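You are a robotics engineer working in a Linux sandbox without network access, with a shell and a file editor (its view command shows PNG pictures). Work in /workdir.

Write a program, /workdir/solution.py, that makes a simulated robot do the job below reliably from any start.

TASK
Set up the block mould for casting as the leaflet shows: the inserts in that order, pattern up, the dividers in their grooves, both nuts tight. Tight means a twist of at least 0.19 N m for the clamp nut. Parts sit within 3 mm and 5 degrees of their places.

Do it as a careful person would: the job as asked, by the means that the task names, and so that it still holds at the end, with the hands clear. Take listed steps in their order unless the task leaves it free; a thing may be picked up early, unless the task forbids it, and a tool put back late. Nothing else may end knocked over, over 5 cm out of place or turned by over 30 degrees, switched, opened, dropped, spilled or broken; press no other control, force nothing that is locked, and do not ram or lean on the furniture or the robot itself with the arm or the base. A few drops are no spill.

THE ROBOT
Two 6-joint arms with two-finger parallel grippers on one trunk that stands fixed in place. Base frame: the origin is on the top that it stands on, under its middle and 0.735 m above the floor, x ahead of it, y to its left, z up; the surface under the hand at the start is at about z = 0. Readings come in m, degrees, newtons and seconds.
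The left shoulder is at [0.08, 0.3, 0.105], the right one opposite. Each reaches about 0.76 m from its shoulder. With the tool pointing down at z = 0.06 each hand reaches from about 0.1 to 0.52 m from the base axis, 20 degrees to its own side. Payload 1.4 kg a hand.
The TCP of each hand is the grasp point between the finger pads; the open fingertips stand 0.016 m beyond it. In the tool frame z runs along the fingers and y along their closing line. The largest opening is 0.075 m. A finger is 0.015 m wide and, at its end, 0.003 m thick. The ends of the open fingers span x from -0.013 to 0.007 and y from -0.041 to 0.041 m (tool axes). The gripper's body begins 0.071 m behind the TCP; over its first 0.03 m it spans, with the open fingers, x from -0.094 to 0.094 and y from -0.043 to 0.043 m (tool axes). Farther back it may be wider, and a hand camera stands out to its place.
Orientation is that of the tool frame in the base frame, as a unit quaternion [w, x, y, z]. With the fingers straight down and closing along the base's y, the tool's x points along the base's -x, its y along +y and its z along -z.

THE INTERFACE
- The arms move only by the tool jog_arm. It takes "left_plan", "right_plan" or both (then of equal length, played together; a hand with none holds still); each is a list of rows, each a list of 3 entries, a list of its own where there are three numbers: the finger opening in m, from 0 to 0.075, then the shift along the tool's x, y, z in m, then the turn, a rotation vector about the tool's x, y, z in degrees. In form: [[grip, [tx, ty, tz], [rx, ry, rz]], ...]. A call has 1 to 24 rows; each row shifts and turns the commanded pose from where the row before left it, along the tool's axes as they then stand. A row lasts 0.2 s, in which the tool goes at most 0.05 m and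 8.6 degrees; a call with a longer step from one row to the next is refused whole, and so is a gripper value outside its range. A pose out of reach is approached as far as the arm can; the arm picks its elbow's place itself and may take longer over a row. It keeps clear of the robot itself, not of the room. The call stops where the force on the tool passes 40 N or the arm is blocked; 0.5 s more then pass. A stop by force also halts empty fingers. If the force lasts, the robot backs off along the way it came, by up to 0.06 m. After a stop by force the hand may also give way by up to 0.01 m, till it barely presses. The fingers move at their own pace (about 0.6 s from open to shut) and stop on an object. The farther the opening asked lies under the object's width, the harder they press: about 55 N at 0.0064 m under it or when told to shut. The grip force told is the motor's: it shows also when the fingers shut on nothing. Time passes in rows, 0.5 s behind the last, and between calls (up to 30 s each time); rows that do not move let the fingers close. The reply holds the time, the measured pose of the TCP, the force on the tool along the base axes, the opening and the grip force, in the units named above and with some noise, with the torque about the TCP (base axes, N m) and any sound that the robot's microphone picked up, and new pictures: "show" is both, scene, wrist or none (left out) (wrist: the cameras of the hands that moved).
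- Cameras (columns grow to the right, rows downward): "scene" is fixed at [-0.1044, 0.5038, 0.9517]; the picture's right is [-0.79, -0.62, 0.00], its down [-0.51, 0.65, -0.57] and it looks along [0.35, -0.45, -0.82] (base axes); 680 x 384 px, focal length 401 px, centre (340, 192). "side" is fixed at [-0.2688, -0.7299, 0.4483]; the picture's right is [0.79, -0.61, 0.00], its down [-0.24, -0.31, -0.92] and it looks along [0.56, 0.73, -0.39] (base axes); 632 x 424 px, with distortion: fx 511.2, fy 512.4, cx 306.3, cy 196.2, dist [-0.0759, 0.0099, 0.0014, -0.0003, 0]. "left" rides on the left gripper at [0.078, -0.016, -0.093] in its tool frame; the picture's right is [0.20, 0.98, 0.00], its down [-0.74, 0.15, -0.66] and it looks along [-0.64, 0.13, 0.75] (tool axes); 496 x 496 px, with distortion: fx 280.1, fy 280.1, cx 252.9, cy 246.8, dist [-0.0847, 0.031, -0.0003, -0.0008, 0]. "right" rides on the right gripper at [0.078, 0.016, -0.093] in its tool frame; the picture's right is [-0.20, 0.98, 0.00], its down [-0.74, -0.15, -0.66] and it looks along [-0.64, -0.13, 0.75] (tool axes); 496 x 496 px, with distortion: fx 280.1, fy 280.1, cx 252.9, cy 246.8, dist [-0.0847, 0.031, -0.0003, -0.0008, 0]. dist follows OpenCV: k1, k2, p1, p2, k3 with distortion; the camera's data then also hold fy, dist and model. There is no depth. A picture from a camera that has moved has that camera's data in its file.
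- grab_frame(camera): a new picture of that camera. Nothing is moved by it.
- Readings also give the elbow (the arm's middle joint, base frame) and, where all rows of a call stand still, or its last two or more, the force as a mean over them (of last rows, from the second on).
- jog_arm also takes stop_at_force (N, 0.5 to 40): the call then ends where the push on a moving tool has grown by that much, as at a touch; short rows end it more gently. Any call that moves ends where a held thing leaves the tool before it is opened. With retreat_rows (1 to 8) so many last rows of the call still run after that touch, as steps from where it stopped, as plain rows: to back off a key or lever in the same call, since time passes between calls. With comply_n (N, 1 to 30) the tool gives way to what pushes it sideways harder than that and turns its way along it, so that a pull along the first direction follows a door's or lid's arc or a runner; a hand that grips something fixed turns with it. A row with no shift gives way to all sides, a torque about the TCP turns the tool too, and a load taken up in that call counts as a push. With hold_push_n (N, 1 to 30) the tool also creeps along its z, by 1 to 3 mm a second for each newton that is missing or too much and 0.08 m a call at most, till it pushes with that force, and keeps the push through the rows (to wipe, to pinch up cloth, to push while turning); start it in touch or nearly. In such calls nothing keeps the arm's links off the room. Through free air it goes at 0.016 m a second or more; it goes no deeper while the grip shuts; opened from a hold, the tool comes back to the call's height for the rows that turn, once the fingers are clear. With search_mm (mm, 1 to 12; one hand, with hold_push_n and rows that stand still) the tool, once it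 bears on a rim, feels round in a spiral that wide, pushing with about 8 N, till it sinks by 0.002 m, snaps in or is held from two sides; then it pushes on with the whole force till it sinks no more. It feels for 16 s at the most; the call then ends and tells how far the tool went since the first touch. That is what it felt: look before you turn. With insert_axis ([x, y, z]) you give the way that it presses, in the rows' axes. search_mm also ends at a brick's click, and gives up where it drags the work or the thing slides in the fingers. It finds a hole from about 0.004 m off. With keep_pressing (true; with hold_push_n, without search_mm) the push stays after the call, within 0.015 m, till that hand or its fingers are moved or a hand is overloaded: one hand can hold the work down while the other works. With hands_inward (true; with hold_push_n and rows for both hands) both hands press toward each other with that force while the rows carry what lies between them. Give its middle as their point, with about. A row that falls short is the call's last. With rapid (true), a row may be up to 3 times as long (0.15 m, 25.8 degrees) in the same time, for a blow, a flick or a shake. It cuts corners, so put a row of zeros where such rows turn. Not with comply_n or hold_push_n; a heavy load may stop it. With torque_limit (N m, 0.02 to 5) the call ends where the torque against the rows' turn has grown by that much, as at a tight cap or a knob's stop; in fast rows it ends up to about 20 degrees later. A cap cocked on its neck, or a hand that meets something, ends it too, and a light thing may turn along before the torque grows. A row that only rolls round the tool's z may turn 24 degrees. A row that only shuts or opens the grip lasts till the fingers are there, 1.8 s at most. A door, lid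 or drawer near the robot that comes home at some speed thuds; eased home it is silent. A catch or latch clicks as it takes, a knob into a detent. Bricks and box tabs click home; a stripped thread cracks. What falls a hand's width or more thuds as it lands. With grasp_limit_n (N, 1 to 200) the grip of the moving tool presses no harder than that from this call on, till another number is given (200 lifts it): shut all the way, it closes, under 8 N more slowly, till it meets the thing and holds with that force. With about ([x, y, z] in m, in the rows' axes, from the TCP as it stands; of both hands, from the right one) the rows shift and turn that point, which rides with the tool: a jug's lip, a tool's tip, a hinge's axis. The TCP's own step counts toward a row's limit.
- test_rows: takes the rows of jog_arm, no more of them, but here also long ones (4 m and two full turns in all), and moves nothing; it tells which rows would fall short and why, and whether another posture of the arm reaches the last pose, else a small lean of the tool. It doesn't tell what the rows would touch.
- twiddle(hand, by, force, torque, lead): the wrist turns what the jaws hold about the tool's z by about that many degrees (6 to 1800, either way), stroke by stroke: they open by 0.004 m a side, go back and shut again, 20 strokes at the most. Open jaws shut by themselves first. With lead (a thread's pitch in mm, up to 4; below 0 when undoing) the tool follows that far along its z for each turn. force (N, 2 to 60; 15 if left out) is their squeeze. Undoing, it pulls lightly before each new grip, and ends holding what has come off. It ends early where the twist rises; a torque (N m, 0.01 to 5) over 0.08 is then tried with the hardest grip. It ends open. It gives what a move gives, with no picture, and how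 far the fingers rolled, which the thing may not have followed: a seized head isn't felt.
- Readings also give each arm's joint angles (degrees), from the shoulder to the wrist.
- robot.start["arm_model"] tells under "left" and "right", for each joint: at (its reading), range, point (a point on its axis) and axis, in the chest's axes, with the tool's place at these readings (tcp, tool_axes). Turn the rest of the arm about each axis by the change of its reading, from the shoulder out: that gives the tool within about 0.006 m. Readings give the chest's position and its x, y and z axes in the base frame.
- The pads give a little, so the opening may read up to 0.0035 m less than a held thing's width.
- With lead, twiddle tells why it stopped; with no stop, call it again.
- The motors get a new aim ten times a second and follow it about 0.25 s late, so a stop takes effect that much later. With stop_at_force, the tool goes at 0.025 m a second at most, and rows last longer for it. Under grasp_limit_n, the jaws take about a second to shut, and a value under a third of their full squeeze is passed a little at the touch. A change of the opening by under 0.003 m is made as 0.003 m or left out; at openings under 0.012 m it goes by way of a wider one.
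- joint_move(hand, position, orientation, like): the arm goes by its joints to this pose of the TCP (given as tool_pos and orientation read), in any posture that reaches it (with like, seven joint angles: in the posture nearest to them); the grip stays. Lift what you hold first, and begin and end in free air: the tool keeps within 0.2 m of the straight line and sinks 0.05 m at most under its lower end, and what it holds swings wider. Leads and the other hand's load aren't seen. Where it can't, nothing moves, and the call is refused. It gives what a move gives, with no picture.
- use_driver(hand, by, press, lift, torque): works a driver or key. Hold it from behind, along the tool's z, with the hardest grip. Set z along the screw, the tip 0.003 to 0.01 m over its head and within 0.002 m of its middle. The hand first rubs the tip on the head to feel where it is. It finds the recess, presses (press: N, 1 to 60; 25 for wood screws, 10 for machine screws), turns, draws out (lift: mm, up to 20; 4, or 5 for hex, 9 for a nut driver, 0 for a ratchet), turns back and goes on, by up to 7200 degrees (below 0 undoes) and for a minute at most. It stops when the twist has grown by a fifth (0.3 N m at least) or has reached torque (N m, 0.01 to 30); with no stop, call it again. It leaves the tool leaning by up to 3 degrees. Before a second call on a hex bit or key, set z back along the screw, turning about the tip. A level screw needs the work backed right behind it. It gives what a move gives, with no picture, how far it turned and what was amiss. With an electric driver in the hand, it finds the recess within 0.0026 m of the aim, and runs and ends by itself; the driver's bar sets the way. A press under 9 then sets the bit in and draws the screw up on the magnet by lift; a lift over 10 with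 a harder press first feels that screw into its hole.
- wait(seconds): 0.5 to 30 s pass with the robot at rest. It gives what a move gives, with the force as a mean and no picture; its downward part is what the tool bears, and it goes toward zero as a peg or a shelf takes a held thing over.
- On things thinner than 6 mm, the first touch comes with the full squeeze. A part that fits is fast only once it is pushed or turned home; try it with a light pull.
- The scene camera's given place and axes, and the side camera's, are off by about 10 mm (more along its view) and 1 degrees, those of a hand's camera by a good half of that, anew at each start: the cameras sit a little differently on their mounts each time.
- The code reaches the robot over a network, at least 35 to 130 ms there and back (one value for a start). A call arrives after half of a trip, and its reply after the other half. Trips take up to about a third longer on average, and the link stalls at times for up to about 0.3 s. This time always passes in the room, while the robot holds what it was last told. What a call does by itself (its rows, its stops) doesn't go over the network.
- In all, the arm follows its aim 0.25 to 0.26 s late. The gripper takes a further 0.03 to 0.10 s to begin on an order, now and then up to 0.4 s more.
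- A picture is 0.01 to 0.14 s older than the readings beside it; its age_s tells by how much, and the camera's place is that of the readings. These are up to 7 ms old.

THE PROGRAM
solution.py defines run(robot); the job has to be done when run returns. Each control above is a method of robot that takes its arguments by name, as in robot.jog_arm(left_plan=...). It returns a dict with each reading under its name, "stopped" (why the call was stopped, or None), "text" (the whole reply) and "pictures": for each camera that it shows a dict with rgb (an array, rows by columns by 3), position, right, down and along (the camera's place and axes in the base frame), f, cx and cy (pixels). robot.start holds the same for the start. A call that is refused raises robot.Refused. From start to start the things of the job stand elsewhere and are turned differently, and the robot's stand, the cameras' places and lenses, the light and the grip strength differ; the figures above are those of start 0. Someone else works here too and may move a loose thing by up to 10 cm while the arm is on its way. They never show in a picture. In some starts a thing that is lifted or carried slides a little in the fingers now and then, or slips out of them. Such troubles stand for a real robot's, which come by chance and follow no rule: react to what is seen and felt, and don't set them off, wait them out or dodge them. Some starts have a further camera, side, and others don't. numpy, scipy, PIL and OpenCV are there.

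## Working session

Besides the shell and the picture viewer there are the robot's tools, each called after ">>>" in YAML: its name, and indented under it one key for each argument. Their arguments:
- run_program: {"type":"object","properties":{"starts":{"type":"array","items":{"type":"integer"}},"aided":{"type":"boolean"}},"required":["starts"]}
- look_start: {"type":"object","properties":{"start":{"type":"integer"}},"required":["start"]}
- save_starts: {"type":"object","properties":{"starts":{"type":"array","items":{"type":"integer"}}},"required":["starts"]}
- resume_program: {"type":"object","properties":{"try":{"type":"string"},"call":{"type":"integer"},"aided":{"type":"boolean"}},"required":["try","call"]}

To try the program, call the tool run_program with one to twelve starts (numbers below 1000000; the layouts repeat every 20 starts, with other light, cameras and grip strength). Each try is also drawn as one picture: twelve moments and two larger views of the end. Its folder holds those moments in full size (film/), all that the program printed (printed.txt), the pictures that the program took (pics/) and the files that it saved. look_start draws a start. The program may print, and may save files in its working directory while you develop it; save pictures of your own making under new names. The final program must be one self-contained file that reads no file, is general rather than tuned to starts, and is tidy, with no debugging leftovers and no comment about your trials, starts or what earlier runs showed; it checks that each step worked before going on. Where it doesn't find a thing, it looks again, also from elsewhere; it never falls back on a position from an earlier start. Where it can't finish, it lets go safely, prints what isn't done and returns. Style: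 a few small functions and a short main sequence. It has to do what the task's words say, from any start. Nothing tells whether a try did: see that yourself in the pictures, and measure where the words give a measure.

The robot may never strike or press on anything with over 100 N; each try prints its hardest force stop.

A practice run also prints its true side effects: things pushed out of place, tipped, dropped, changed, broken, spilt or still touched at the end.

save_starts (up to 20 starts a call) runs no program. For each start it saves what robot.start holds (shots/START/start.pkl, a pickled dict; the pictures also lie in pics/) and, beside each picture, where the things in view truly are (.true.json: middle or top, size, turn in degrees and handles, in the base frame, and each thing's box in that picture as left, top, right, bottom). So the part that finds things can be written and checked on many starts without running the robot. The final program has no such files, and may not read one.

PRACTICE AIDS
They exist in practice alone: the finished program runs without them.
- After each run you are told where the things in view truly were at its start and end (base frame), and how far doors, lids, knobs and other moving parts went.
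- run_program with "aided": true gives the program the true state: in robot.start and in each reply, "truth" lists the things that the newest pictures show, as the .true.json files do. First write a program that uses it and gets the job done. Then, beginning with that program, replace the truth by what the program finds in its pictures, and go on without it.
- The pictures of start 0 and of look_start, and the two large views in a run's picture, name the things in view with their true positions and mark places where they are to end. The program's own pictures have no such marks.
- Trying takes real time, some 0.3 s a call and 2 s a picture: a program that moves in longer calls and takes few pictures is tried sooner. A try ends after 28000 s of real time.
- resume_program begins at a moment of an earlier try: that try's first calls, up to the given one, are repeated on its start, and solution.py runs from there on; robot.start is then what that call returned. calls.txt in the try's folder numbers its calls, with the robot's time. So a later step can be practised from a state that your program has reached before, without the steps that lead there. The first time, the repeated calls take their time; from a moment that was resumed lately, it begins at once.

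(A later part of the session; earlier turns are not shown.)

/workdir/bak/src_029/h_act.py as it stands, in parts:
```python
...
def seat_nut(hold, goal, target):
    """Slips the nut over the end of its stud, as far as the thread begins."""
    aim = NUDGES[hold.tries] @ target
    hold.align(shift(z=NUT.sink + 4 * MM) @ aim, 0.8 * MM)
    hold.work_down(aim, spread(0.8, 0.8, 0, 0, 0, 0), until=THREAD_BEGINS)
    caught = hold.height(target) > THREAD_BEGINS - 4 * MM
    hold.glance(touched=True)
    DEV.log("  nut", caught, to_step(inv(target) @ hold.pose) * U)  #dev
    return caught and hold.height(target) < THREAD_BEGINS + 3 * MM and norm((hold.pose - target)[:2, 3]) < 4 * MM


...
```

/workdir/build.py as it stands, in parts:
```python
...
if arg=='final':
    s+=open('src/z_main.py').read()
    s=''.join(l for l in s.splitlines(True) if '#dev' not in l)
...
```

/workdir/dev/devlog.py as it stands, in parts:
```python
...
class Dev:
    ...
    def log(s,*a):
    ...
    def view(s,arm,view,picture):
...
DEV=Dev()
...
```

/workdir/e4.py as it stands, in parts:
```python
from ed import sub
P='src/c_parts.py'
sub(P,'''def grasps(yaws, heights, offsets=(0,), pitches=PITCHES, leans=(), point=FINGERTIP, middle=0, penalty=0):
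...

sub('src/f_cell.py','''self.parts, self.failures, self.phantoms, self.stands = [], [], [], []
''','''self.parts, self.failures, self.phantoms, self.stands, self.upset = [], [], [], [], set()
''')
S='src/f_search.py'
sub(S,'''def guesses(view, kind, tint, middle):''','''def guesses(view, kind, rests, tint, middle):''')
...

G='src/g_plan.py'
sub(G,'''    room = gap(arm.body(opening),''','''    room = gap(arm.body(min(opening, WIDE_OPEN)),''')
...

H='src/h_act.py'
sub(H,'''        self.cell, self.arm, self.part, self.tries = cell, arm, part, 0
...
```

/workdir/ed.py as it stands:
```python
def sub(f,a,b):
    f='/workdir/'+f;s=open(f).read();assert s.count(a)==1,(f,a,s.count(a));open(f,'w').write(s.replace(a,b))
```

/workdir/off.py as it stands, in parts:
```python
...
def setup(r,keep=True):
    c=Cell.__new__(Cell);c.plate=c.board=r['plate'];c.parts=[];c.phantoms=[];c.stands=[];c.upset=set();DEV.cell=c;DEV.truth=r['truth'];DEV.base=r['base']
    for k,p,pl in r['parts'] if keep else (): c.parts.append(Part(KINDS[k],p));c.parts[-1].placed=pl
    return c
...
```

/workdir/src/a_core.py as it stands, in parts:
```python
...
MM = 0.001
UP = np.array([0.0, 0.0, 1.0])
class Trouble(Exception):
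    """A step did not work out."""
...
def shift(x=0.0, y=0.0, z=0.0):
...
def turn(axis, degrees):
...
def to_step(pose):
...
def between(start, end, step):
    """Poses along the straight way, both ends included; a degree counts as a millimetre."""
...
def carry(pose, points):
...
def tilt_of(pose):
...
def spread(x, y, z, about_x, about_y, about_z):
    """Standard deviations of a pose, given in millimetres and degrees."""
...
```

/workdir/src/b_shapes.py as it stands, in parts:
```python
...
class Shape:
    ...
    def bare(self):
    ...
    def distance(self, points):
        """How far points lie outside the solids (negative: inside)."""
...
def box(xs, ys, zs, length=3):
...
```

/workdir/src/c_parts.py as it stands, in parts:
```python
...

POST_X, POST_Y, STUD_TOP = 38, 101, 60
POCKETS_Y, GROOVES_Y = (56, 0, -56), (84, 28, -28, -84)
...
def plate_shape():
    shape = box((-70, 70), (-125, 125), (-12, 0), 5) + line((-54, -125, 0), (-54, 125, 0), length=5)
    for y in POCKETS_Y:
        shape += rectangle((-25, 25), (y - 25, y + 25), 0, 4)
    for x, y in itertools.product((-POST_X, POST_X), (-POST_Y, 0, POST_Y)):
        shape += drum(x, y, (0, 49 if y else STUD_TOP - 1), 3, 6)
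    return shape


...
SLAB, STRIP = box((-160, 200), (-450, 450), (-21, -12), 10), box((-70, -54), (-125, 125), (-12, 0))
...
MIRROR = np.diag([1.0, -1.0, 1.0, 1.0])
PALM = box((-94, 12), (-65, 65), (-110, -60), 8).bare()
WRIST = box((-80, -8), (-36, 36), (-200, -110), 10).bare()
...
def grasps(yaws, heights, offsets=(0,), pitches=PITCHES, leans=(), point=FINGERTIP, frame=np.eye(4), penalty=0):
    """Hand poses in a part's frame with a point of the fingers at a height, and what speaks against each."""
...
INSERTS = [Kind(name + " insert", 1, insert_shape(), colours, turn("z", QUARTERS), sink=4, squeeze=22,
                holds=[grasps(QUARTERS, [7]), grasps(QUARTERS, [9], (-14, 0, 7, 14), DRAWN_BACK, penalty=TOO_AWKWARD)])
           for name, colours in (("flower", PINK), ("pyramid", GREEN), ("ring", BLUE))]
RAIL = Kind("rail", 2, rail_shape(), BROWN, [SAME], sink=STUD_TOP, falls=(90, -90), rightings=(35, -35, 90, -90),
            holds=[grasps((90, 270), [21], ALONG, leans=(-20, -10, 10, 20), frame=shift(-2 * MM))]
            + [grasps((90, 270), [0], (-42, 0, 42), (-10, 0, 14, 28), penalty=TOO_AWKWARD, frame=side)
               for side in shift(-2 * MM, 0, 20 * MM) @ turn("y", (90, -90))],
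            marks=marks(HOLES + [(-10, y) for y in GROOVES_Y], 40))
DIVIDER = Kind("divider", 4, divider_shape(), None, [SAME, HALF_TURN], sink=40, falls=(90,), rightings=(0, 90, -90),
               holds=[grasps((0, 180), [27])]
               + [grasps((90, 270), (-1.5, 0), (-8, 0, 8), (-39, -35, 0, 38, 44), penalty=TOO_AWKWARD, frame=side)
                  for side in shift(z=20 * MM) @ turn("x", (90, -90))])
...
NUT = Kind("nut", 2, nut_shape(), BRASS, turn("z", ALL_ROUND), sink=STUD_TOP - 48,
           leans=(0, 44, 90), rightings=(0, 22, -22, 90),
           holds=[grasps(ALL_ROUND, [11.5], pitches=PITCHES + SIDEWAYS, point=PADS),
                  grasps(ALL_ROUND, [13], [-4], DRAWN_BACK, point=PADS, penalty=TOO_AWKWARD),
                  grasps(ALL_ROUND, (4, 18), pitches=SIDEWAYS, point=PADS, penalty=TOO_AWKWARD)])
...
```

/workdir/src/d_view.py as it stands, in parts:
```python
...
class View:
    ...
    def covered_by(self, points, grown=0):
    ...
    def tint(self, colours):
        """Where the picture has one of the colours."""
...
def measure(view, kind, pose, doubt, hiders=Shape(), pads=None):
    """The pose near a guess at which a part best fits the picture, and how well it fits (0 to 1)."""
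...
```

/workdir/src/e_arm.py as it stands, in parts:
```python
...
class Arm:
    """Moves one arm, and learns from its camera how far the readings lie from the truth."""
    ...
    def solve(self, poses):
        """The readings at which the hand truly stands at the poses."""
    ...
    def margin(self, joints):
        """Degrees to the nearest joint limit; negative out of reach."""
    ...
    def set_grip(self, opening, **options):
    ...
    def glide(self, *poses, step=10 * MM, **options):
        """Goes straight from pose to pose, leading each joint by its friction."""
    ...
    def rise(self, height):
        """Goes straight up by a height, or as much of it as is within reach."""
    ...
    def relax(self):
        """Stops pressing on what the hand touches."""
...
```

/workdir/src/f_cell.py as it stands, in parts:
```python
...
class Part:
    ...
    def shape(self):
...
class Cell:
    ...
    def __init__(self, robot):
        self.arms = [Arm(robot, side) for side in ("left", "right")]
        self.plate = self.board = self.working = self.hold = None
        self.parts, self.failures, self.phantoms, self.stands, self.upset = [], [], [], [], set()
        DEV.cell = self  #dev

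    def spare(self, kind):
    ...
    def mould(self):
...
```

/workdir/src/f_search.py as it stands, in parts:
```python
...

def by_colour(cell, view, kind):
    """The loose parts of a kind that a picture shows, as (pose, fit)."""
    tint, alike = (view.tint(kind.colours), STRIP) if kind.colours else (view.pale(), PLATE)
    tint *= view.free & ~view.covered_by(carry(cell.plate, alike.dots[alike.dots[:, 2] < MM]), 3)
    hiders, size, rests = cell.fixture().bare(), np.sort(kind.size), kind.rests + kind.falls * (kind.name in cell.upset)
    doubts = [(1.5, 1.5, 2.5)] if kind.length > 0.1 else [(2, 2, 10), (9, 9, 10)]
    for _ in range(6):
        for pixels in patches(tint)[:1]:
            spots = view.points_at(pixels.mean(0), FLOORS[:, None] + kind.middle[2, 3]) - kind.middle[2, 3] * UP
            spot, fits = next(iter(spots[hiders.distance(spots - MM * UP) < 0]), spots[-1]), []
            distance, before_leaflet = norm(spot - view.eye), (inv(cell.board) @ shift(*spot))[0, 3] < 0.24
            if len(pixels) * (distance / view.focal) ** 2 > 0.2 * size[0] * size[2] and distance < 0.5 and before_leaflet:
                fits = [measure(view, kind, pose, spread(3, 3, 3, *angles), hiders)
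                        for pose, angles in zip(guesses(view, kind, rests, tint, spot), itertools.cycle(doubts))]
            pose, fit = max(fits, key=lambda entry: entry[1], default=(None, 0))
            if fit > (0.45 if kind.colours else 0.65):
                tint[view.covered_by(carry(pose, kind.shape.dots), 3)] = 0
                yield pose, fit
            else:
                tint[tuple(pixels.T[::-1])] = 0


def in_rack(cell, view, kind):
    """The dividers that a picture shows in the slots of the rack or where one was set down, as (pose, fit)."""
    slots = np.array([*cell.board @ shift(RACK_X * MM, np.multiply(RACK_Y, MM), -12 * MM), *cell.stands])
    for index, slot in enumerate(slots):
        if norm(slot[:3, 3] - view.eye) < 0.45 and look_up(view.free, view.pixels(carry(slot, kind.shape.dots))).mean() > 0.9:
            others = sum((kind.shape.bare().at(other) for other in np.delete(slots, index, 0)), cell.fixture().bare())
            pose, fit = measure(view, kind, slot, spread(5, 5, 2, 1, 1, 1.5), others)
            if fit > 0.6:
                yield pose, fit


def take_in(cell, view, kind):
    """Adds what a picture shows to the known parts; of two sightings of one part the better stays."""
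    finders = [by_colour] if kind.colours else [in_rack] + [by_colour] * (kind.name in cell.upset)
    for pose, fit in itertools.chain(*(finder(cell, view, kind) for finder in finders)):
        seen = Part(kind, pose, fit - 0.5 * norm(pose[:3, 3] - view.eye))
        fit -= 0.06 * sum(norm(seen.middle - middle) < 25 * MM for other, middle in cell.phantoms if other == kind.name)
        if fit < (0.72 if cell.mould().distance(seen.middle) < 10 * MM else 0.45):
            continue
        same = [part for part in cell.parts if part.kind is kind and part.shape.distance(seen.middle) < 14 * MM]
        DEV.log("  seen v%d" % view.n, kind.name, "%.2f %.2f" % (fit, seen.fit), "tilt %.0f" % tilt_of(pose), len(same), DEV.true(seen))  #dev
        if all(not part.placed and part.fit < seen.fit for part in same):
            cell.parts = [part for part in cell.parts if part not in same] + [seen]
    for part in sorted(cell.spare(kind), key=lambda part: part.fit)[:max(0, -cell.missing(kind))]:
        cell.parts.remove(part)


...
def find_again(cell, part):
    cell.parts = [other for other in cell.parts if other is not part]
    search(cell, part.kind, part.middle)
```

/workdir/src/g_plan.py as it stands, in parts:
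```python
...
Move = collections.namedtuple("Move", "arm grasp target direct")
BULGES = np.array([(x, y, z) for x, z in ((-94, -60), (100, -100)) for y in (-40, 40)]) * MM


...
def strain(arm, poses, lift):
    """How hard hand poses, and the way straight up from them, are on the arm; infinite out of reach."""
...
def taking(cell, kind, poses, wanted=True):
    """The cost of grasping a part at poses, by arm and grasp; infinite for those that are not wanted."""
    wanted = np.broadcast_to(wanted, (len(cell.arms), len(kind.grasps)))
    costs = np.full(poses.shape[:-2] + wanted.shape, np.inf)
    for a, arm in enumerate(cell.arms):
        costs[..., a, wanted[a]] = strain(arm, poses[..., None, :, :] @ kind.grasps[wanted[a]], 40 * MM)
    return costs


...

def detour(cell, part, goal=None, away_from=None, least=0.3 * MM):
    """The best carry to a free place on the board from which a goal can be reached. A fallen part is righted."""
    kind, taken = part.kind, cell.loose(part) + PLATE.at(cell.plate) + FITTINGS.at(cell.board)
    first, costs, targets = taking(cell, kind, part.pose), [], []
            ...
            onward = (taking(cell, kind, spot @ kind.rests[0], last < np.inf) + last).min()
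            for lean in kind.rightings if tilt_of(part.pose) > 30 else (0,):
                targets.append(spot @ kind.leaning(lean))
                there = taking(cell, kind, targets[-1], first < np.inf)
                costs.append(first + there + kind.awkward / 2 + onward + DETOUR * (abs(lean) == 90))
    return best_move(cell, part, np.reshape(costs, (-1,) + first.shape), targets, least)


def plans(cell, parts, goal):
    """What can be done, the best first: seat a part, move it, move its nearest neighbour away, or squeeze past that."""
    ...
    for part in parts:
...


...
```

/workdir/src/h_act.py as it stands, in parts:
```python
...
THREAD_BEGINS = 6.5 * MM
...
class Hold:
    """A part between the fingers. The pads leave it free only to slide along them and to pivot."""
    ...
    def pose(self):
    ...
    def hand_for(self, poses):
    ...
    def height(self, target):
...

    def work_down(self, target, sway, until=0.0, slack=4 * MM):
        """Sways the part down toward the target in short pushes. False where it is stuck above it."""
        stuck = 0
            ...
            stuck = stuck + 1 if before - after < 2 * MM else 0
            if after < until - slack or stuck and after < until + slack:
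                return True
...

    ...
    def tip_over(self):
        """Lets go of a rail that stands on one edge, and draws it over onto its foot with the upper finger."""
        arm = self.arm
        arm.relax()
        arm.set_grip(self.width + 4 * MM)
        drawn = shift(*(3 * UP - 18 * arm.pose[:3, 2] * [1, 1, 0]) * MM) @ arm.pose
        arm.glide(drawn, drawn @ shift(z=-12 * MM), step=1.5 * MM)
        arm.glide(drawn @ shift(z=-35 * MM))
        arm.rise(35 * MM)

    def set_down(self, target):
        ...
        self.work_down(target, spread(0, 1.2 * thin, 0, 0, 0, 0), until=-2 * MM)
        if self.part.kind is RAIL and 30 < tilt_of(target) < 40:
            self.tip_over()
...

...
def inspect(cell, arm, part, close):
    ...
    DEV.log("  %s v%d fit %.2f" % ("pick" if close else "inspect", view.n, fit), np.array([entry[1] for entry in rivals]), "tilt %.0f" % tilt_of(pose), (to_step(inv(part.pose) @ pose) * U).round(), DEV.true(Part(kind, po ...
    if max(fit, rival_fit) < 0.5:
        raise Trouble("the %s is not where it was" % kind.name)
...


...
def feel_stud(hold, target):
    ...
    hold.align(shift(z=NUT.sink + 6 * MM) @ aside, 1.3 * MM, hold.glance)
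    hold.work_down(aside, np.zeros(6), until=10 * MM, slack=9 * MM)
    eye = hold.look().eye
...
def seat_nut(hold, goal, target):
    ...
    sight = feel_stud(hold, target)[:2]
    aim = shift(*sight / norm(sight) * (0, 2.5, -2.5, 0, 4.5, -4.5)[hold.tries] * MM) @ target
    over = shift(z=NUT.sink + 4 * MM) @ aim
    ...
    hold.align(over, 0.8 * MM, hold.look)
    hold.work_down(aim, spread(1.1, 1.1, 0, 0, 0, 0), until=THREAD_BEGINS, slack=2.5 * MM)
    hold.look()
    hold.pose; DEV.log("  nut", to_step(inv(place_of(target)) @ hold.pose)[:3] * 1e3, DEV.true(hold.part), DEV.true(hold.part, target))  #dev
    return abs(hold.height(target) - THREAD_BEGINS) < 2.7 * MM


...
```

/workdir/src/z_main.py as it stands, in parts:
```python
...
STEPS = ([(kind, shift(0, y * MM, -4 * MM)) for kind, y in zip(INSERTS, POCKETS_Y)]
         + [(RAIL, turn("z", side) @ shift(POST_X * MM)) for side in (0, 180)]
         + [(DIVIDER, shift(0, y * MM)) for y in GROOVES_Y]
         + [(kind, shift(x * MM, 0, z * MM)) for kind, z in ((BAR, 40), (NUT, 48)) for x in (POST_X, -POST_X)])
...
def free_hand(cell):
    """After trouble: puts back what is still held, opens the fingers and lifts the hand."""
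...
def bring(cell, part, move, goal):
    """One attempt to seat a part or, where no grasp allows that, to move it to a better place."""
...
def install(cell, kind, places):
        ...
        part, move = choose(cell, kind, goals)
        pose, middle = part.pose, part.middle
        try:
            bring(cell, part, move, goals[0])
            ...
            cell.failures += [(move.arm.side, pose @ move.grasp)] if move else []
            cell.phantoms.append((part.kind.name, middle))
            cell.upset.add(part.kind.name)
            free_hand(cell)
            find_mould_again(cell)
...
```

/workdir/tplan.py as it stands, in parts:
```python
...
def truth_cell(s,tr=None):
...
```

```bash
cd /workdir; cp -r src bak/src_031; cat t12.py; cat > e5.py <<'E'
from ed import sub
P='src/c_parts.py';H='src/h_act.py';S='src/f_search.py';Z='src/z_main.py'
sub(P,'POST_X, POST_Y, STUD_TOP = 38, 101, 60','POST_X, POST_Y, STUD_TOP = 38, 101, 59.5')
sub(P,'49 if y else STUD_TOP - 1)','49 if y else 59)')
sub(P,'PALM = box((-94, 12), (-65, 65), (-110, -60), 8).bare()','PALM = box((-94, 12), (-60, 60), (-110, -69), 8).bare()')
sub(P,'rightings=(35, -35, 90, -90)','rightings=(22, -22, 90, -90)')
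sub(P,'grasps((90, 270), [0], (-42, 0, 42), (-10, 0, 14, 28)','grasps((90, 270), [2.5], (-28, 0, 28), (-10, 0, 14, 28)')
sub(H,'''    def work_down(self, target, sway, until=0.0, slack=4 * MM):
        """Sways the part down toward the target in short pushes. False where it is stuck above it."""''',
'''    def work_down(self, target, sway, until=0.0, slack=4 * MM, pushes=1):
        """Sways the part down till so many short pushes find it resting near a height. False where it sticks above that."""''')
sub(H,'or stuck and after < until + slack','or stuck >= pushes and after < until + slack')
sub(H,'''        """Lets go of a rail that stands on one edge, and draws it over onto its foot with the upper finger."""
        arm = self.arm
        arm.relax()
        arm.set_grip(self.width + 4 * MM)
        drawn = shift(*(3 * UP - 18 * arm.pose[:3, 2] * [1, 1, 0]) * MM) @ arm.pose
        arm.glide(drawn, drawn @ shift(z=-12 * MM), step=1.5 * MM)
        arm.glide(drawn @ shift(z=-35 * MM))
        arm.rise(35 * MM)
''','''        """Draws the fingers off a rail that leans on one edge, so that it drops onto its foot."""
        arm = self.arm
        arm.relax()
        self.part.pose = self.pose
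        arm.set_grip(self.width + 5 * MM)
        arm.glide(arm.pose @ shift(z=-28 * MM), step=2 * MM)
        arm.rise(35 * MM)
''')
sub(H,'if self.part.kind is RAIL and 30 < tilt_of(target) < 40:','if self.part.kind is RAIL and self.width > RAIL.size[0] and tilt_of(target) < 45:')
sub(H,'if max(fit, rival_fit) < 0.5:','if max(fit, rival_fit) < (0.35 if kind is NUT else 0.5):')
sub(H,'until=10 * MM, slack=9 * MM)','until=10 * MM, slack=9 * MM, pushes=2)')
sub(H,'(0, 2.5, -2.5, 0, 4.5, -4.5)[hold.tries]','(0, -1.5, 1.5, 0, -3, 3)[hold.tries]')
sub(H,'spread(1.1, 1.1, 0, 0, 0, 0), until=THREAD_BEGINS','spread(0.8, 0.8, 0, 0, 0, 0), until=THREAD_BEGINS')
sub(H,'''    return abs(hold.height(target) - THREAD_BEGINS) < 2.7 * MM
''','''    return hold.height(target) < THREAD_BEGINS + 2.7 * MM and norm((hold.pose - target)[:2, 3]) < 4.5 * MM
''')
# fallen parts
sub('src/f_cell.py','self.upset = [], [], [], [], set()','self.upset = [], [], [], [], {}')
sub(Z,'            cell.upset.add(part.kind.name)\n','')
sub(Z,'            cell.phantoms.append((part.kind.name, middle))\n','')
sub(Z,'        pose, middle = part.pose, part.middle\n','        pose = part.pose\n        cell.phantoms.append((part.kind.name, part.middle))\n')
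sub(S,'''    cell.parts = [other for other in cell.parts if other is not part]
''','''    cell.parts = [other for other in cell.parts if other is not part]
    cell.upset[part.kind.name] = part.pose
''')
sub(S,'''            if fit > (0.45 if kind.colours else 0.65):
                tint[view.covered_by(carry(pose, kind.shape.dots), 3)] = 0
                yield pose, fit
''','''            if fit > 0.45 and (kind.colours or fit > 0.7 and not 8 < tilt_of(pose) < 70):
                tint[view.covered_by(carry(pose, kind.shape.dots), 3)] = 0
                yield right_way_round(cell, kind, pose), fit
''')
sub(S,'''def by_colour(cell, view, kind):''','''def right_way_round(cell, kind, pose):
    """A rail on its side looks the same from both ends; it is taken to point as it did before it fell."""
    if kind is RAIL and tilt_of(pose) > 45 and pose[:3, 1] @ cell.upset.get(kind.name, pose)[:3, 1] < 0:
        return pose @ kind.middle @ turn("x", 180) @ inv(kind.middle)
    return pose


def by_colour(cell, view, kind):''')
sub(S,'''            pose, fit = measure(view, kind, slot, spread(5, 5, 2, 1, 1, 1.5), others)
            if fit > 0.6:
                yield pose, fit
''','''            yield measure(view, kind, slot, spread(5, 5, 2, 1, 1, 1.5), others)
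''')
sub(S,'''        fit -= 0.06 * sum(norm(seen.middle - middle) < 25 * MM for other, middle in cell.phantoms if other == kind.name)
        if fit < (0.72 if cell.mould().distance(seen.middle) < 10 * MM else 0.45):
''','''        doubts = sum(norm(seen.middle - middle) < 25 * MM for other, middle in cell.phantoms if other == kind.name)
        least = 0.45 + 0.06 * doubts if kind.colours else 0.6 + 0.12 * doubts
        if fit < max(least, 0.72 + 0.06 * doubts if cell.mould().distance(seen.middle) < 10 * MM else 0):
''')
E
python3 e5.py; sed -i 's/c.upset=set()/c.upset={}/' off.py; python3 build.py dev/tdrop.py
```

```text
from tplan import *
Arm.gets_to=lambda s,p,m:norm(p[:2,3]-s.stand)>.11+m
rng=np.random.default_rng(int(sys.argv[1]))
for s in map(int,sys.argv[2:]):
    c=truth_cell(s)
    for k in INSERTS:
        p=c.spare(k)[0];p.pose=c.plate@STEPS[INSERTS.index(k)][1];p.placed=True
    for kind,i in ((RAIL,3),(DIVIDER,5)):
        if kind is DIVIDER:
            for p,j in zip(c.spare(RAIL),(3,4)): p.pose=c.plate@STEPS[j][1];p.placed=True
        p=c.spare(kind)[0]
        if kind is RAIL: p.pose=shift(*p.middle[:2],BOARD_TOP)@turn('z',yaw_of(p.pose[:,0]))@kind.leaning(rng.choice([90,-90]))
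        else: p.pose=c.board@shift(rng.uniform(-.08,0),rng.uniform(-.175,-.165),-.012)@turn('z',rng.uniform(-40,40))@kind.leaning(90)
        t=time.time();cost,arm,g,tg=detour(c,p,c.plate@STEPS[i][1])
        print(s,kind.name,'%.1f'%cost,arm and (arm.side,(to_step(g)*U).round(),(to_step(tg)*U).round(),'tilt %.0f %.0f'%(180-tilt_of(p.pose@g),180-tilt_of(tg@g))),'%.0fs'%(time.time()-t),flush=True)
1869 lines
```

```bash
cd /workdir; (python3 t12.py 1 0 1 2 3 4 > /tmp/a.txt 2>&1 &) ; python3 t12.py 2 5 6 7 8 9 > /tmp/b.txt 2>&1; sleep 5; cat /tmp/a.txt /tmp/b.txt
```

```text
0 rail 7.3 ('left', array([-20.,   1.,  20.,  69.,  69.,  69.]), array([204., -50.,  13.,   0.,  22.,   0.]), 'tilt 0 68') 1s
0 divider 19.7 ('right', array([ -0.,  16.,  21.,  69., -69.,  69.]), array([230.,  10.,  12.,  69., -69., -69.]), 'tilt 0 0') 3s
1 rail inf None 0s
1 divider 8.2 ('right', array([  -0.,   14.,   24.,  100., -100.,   43.]), array([260., 150.,  10.,   0.,   0.,  90.]), 'tilt 44 46') 2s
2 rail 7.8 ('left', array([-20.,   1.,  20.,  69.,  69.,  69.]), array([254., -50.,  13.,   0.,  22.,   0.]), 'tilt 0 68') 1s
2 divider 8.8 ('right', array([  -0.,   14.,   24.,  100., -100.,   43.]), array([260., 130.,  10.,   0.,   0.,  90.]), 'tilt 44 46') 2s
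3 rail 7.1 ('left', array([-20.,   1.,  20.,  69.,  69.,  69.]), array([ 204., -100.,   13.,    0.,   22.,    0.]), 'tilt 0 68') 1s
3 divider 20.0 ('right', array([  0.,  16.,  11.,  69.,  69., -69.]), array([190., -40.,  12.,  69.,  69.,  69.]), 'tilt 0 0') 3s
4 rail 7.5 ('left', array([-20.,   1.,  20.,  69.,  69.,  69.]), array([254., -30.,  13.,   0.,  22.,   0.]), 'tilt 0 68') 1s
4 divider 20.0 ('right', array([ -0.,  16.,  21.,  69., -69.,  69.]), array([ 250., -133.,   12.,   88.,   24.,   24.]), 'tilt 0 0') 3s
5 rail 7.5 ('left', array([ 17.,   5.,  20., -62., -79.,  79.]), array([242., 365.,  14.,  29.,  -8., 148.]), 'tilt 14 69') 1s
5 divider inf None 2s
6 rail inf None 0s
6 divider inf None 2s
7 rail 7.0 ('left', array([ 16.,   1.,  20., -69., -69.,  69.]), array([201., 460.,  14.,  34.,  -0., 177.]), 'tilt 0 68') 1s
7 divider 19.7 ('left', array([  0.,  16.,  19.,  69.,  69., -69.]), array([227., 510.,  12.,  52., -91., -91.]), 'tilt 0 0') 2s
8 rail 7.4 ('left', array([-21.,   5.,  20.,  75.,  59.,  59.]), array([204., 120.,  13.,   0.,  22.,   0.]), 'tilt 14 69') 1s
8 divider 20.7 ('right', array([ -0.,  16.,  27.,  69.,  69., -69.]), array([190.,   0.,  12.,  69.,  69.,  69.]), 'tilt 0 0') 3s
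9 rail 8.7 ('left', array([ 17., -23.,  20., -62., -79.,  79.]), array([292., 365.,  14.,  29.,  -8., 148.]), 'tilt 14 69') 1s
9 divider 7.7 ('right', array([ -0.,  15.,  38.,  96., -96.,  47.]), array([260., 120.,  10.,   0.,   0.,  90.]), 'tilt 38 52') 2s
```

```bash
cd /workdir; python3 - <<'E'
from ed import sub
G='src/g_plan.py'
sub(G,'BULGES = np.array([(x, y, z) for x, z in ((-94, -60), (100, -100)) for y in (-40, 40)]) * MM',
'BULGES = np.array([(x, y, z) for x, z in ((-94, -60), (100, -100)) for y in (-40, 40)]) * MM\nPALM_CORNERS = np.array([(x, y, -69) for x in (-94, 12) for y in (-60, 60)]) * MM')
sub(G,'''        costs[..., a, wanted[a]] = strain(arm, poses[..., None, :, :] @ kind.grasps[wanted[a]], 40 * MM)
''','''        hands = poses[..., None, :, :] @ kind.grasps[wanted[a]]
        off_the_board = SLAB.distance(carry(inv(cell.board) @ hands, PALM_CORNERS)).min(-1) > 0
        costs[..., a, wanted[a]] = np.where(off_the_board, strain(arm, hands, 40 * MM), np.inf)
''')
E
(python3 t12.py 1 0 1 2 3 4 10 11 12 13 14 > /tmp/a.txt 2>&1 &) ; python3 t12.py 2 5 6 7 8 9 15 16 17 18 19 > /tmp/b.txt 2>&1; sleep 5; cat /tmp/a.txt /tmp/b.txt | cut -c1-170
```

```text
0 rail 7.3 ('left', array([-20.,   1.,  20.,  69.,  69.,  69.]), array([204., -50.,  13.,   0.,  22.,   0.]), 'tilt 0 68') 1s
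0 divider 19.7 ('right', array([ -0.,  16.,  21.,  69., -69.,  69.]), array([230.,  10.,  12.,  69., -69., -69.]), 'tilt 0 0') 4s
1 rail inf None 0s
1 divider 8.2 ('right', array([  -0.,   14.,   24.,  100., -100.,   43.]), array([260., 150.,  10.,   0.,   0.,  90.]), 'tilt 44 46') 2s
2 rail 7.8 ('left', array([-20.,   1.,  20.,  69.,  69.,  69.]), array([254., -50.,  13.,   0.,  22.,   0.]), 'tilt 0 68') 1s
2 divider 8.8 ('right', array([  -0.,   14.,   24.,  100., -100.,   43.]), array([260., 130.,  10.,   0.,   0.,  90.]), 'tilt 44 46') 2s
3 rail 7.1 ('left', array([-20.,   1.,  20.,  69.,  69.,  69.]), array([ 204., -100.,   13.,    0.,   22.,    0.]), 'tilt 0 68') 1s
3 divider 20.0 ('right', array([  0.,  16.,  11.,  69.,  69., -69.]), array([190., -40.,  12.,  69.,  69.,  69.]), 'tilt 0 0') 3s
4 rail 7.5 ('left', array([-20.,   1.,  20.,  69.,  69.,  69.]), array([254., -30.,  13.,   0.,  22.,   0.]), 'tilt 0 68') 1s
4 divider 20.0 ('right', array([ -0.,  16.,  21.,  69., -69.,  69.]), array([ 250., -133.,   12.,   88.,   24.,   24.]), 'tilt 0 0') 3s
10 rail 7.3 ('left', array([-21.,   5.,  20.,  75.,  59.,  59.]), array([204., 110.,  13.,   0.,  22.,   0.]), 'tilt 14 69') 0s
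10 divider 20.3 ('left', array([  0.,  16.,  11.,  69.,  69., -69.]), array([280., 427.,  12.,  88.,  24.,  24.]), 'tilt 0 0') 3s
11 rail 7.6 ('left', array([-20.,   1.,  20.,  69.,  69.,  69.]), array([254., -30.,  13.,   0.,  22.,   0.]), 'tilt 0 68') 1s
11 divider 20.2 ('right', array([  0.,  16.,  11.,  69.,  69., -69.]), array([ 270., -167.,   12.,   30., -110., -110.]), 'tilt 0 0') 3s
12 rail 7.7 ('left', array([-20.,   1.,  20.,  69.,  69.,  69.]), array([254., 140.,  13.,   0.,  22.,   0.]), 'tilt 0 68') 1s
12 divider 21.1 ('right', array([ -0.,  16.,  29.,  69., -69.,  69.]), array([280., -40.,  12.,  69., -69., -69.]), 'tilt 0 0') 2s
13 rail 8.6 ('left', array([ 17., -30.,  20., -74., -62.,  62.]), array([251., 360.,  14.,  34.,  -0., 177.]), 'tilt 10 68') 1s
13 divider inf None 2s
14 rail 8.9 ('left', array([-21.,   2.,  20., -64.,  77., -77.]), array([244., 360.,  13.,   0.,  22.,   0.]), 'tilt 10 68') 0s
14 divider 19.7 ('right', array([ -0.,  16.,  21.,  69., -69.,  69.]), array([230.,  -0.,  12.,  69., -69., -69.]), 'tilt 0 0') 3s
5 rail 7.5 ('left', array([ 17.,   5.,  20., -62., -79.,  79.]), array([242., 365.,  14.,  29.,  -8., 148.]), 'tilt 14 69') 1s
5 divider inf None 2s
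6 rail inf None 0s
6 divider inf None 2s
7 rail 7.0 ('left', array([ 16.,   1.,  20., -69., -69.,  69.]), array([201., 460.,  14.,  34.,  -0., 177.]), 'tilt 0 68') 1s
7 divider 19.7 ('left', array([  0.,  16.,  19.,  69.,  69., -69.]), array([227., 510.,  12.,  52., -91., -91.]), 'tilt 0 0') 3s
8 rail 7.4 ('left', array([-21.,   5.,  20.,  75.,  59.,  59.]), array([204., 120.,  13.,   0.,  22.,   0.]), 'tilt 14 69') 1s
8 divider 20.7 ('right', array([ -0.,  16.,  27.,  69.,  69., -69.]), array([190.,   0.,  12.,  69.,  69.,  69.]), 'tilt 0 0') 3s
9 rail 8.7 ('left', array([ 17., -23.,  20., -62., -79.,  79.]), array([292., 365.,  14.,  29.,  -8., 148.]), 'tilt 14 69') 0s
9 divider 7.7 ('right', array([ -0.,  15.,  38.,  96., -96.,  47.]), array([260., 120.,  10.,   0.,   0.,  90.]), 'tilt 38 52') 2s
15 rail 8.4 ('left', array([-20.,  29.,  20.,  69.,  69.,  69.]), array([254.,  80.,  13.,   0.,  22.,   0.]), 'tilt 0 68') 0s
15 divider 20.0 ('right', array([ -0.,  16.,  21.,  69., -69.,  69.]), array([280., -40.,  12.,  69., -69., -69.]), 'tilt 0 0') 3s
16 rail 9.2 ('left', array([ 16., -27.,  20., -69., -69.,  69.]), array([335., 378.,  14.,  23., -13., 118.]), 'tilt 0 68') 0s
16 divider inf None 2s
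17 rail 8.3 ('left', array([ 16.,  27.,  20.,  69., -69., -69.]), array([251., 170.,  14.,  34.,  -0., 177.]), 'tilt 0 68') 1s
17 divider 7.7 ('right', array([ -0.,  15.,  38.,  96., -96.,  47.]), array([260., 110.,  10.,   0.,   0.,  90.]), 'tilt 38 52') 2s
18 rail 8.7 ('left', array([ 16., -27.,  20., -69., -69.,  69.]), array([375., 328.,  14.,  23., -13., 118.]), 'tilt 0 68') 0s
18 divider 20.1 ('right', array([  0.,  16.,  11.,  69.,  69., -69.]), array([240., -40.,  12.,  69.,  69.,  69.]), 'tilt 0 0') 3s
19 rail 7.6 ('left', array([-20.,   1.,  20.,  69.,  69.,  69.]), array([254., -30.,  13.,   0.,  22.,   0.]), 'tilt 0 68') 1s
19 divider 20.0 ('right', array([ -0.,  16.,  21.,  69., -69.,  69.]), array([ 250., -133.,   12.,   88.,   24.,   24.]), 'tilt 0 0') 3s
```

```bash
cd /workdir; cp bak/src_031/g_plan.py src/g_plan.py; grep -h '^a ' runs/031*/log.txt | tr '\n' ' '; python3 - <<'E'
from ed import sub
sub('src/c_parts.py','grasps((90, 270), [2.5], (-28, 0, 28), (-10, 0, 14, 28)','grasps((90, 270), [2.5], (-56, -28, 0, 28, 56), (-10, 0, 14, 28, 40)')
E
python3 t12.py 1 0 1 | cut -c1-170; python3 t12.py 2 5 6 | cut -c1-170
python3 - <<'E'
src=open('/workdir/src/g_plan.py').read()
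d=src[src.index('def detour'):src.index('def plans')].replace('def detour','def topple_plan').replace('kind.rightings if tilt_of(part.pose) > 30 else (0,)','(52,-52)').replace(' + onward','')
open('/workdir/dev/tdrop2.py','w').write(d+'''
_seat=seat;_install=install;_dropped=set();MODE=[0]
def seat(hold,goal,target):
    kind,arm=hold.part.kind,hold.arm
    if kind is DIVIDER and kind not in _dropped and MODE[0]>0 and len(hold.cell.spare(kind))==3:
        _dropped.add(kind)
        p=shift(z=.07-hold.pose[2,3])@hold.pose;arm.glide(hold.hand_for(p))
        q=hold.cell.board@shift(-.03 if MODE[0]==1 else -.06,-.168,.04);q=shift(*(q-p)[:3,3])@p@turn('x',(0,0,30)[MODE[0]])
        if arm.margin(arm.solve(between(arm.pose,hold.hand_for(q),.01))).min()>0:
            arm.glide(hold.hand_for(q));hold.pose;arm.set_grip(.05);arm.set_grip(arm.grip)
            DEV.log('DROPPED',kind.name,arm.reply['time_s']);print('dropped divider',MODE[0])
            raise Trouble('dev drop')
    return _seat(hold,goal,target)
def install(cell,kind,places):
    if not _dropped and kind is INSERTS[0]: MODE[0]=(0,1,0,2)[int(abs(DEV.robot.start['left_tool_pos'][0])*1e4+.5)%4]
    if kind is RAIL and kind not in _dropped and MODE[0]==0:
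        _dropped.add(kind)
        for part in cell.spare(kind):
            _,arm,grasp,target=topple_plan(cell,part)
            if arm:
                try: bring(cell,part,Move(arm,grasp,target,False),None)
                except Trouble as t: DEV.log('TROUBLE dev',t);free_hand(cell);find_again(cell,part)
                DEV.log('DROPPED rail',arm.reply['time_s']);print('toppled rail');break
    return _install(cell,kind,places)
DEV.limit=1900
''')
E
python3 build.py dev/tdrop2.py
```

```text
a -60 a 50 a -60 a 60 a -60 a -60 a 60 a -60 a -60 a 60 a 60 a 60 0 rail 7.3 ('left', array([-20.,   1.,  20.,  69.,  69.,  69.]), array([204., -50.,  13.,   0.,  22.,   0.]), 'tilt 0 68') 1s
0 divider 19.7 ('right', array([ -0.,  16.,  21.,  69., -69.,  69.]), array([230.,  10.,  12.,  69., -69., -69.]), 'tilt 0 0') 3s
1 rail 18.6 ('left', array([ 15.,  11.,  20., -45., -98.,  98.]), array([280., 510.,  22., 127.,  -0., 127.]), 'tilt 40 40') 0s
1 divider 8.2 ('right', array([  -0.,   14.,   24.,  100., -100.,   43.]), array([260., 150.,  10.,   0.,   0.,  90.]), 'tilt 44 46') 2s
5 rail 7.5 ('left', array([ 17.,   5.,  20., -62., -79.,  79.]), array([242., 365.,  14.,  29.,  -8., 148.]), 'tilt 14 69') 1s
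5 divider inf None 2s
6 rail inf None 0s
6 divider inf None 2s
1885 lines
```

```bash
cd /workdir; python3 - <<'E'
from ed import sub
sub('dev/tdrop2.py','''                try: bring(cell,part,Move(arm,grasp,target,False),None)
''','''                keep=Hold.let_go;Hold.let_go=Hold.tip_over
                try: bring(cell,part,Move(arm,grasp,target,False),None)
''')
sub('dev/tdrop2.py','''                DEV.log('DROPPED rail',''','''                Hold.let_go=keep;DEV.log('DROPPED rail',''')
E
python3 build.py dev/tdrop2.py
cat > t15.py <<'E'
from tplan import *
Arm.gets_to=lambda s,p,m:norm(p[:2,3]-s.stand)>.11+m
t=open('dev/tdrop2.py').read();exec(t[:t.index('_seat=')])
for s in (12,6,7,9,10,8):
    c=truth_cell(s)
    for k in INSERTS:
        p=c.spare(k)[0];p.pose=c.plate@STEPS[INSERTS.index(k)][1];p.placed=True
    for p in c.spare(RAIL):
        cost,arm,g,tg=topple_plan(c,p)
        print(s,'%.1f'%cost,arm and (arm.side,(to_step(tg)*U).round(),'tilt %.0f %.0f'%(180-tilt_of(p.pose@g),180-tilt_of(tg@g))))
E
python3 t15.py
```

```text
1886 lines
12 0.5 ('left', array([468., 245.,  20., -27., -47., -56.]), 'tilt 7 52')
12 1.0 ('left', array([555., 140.,  17., -79.,   0., 162.]), 'tilt 21 55')
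6 4.8 ('left', array([395., 218.,  20.,  14., -51.,  28.]), 'tilt 10 42')
6 0.9 ('left', array([515., 150.,  17., -79.,   0., 162.]), 'tilt 10 53')
7 0.4 ('left', array([330., 537.,  20.,  41., -41.,  83.]), 'tilt 7 52')
7 1.7 ('left', array([505., 400.,  17., -79.,   0., 162.]), 'tilt 10 53')
9 0.6 ('left', array([277.,   0.,  20.,   0., -52.,   0.]), 'tilt 7 52')
9 1.0 ('left', array([340., 223.,  20., -41., -41., -83.]), 'tilt 21 55')
10 0.5 ('left', array([303., 403.,  17., -67.,  18., 137.]), 'tilt 7 52')
10 0.6 ('left', array([265., 402.,  20., -14., -51., -28.]), 'tilt 7 52')
8 0.5 ('left', array([297., 287.,  17., -54.,  31., 110.]), 'tilt 7 52')
8 0.7 ('left', array([263., 353.,  17., -67.,  18., 137.]), 'tilt 0 52')
```

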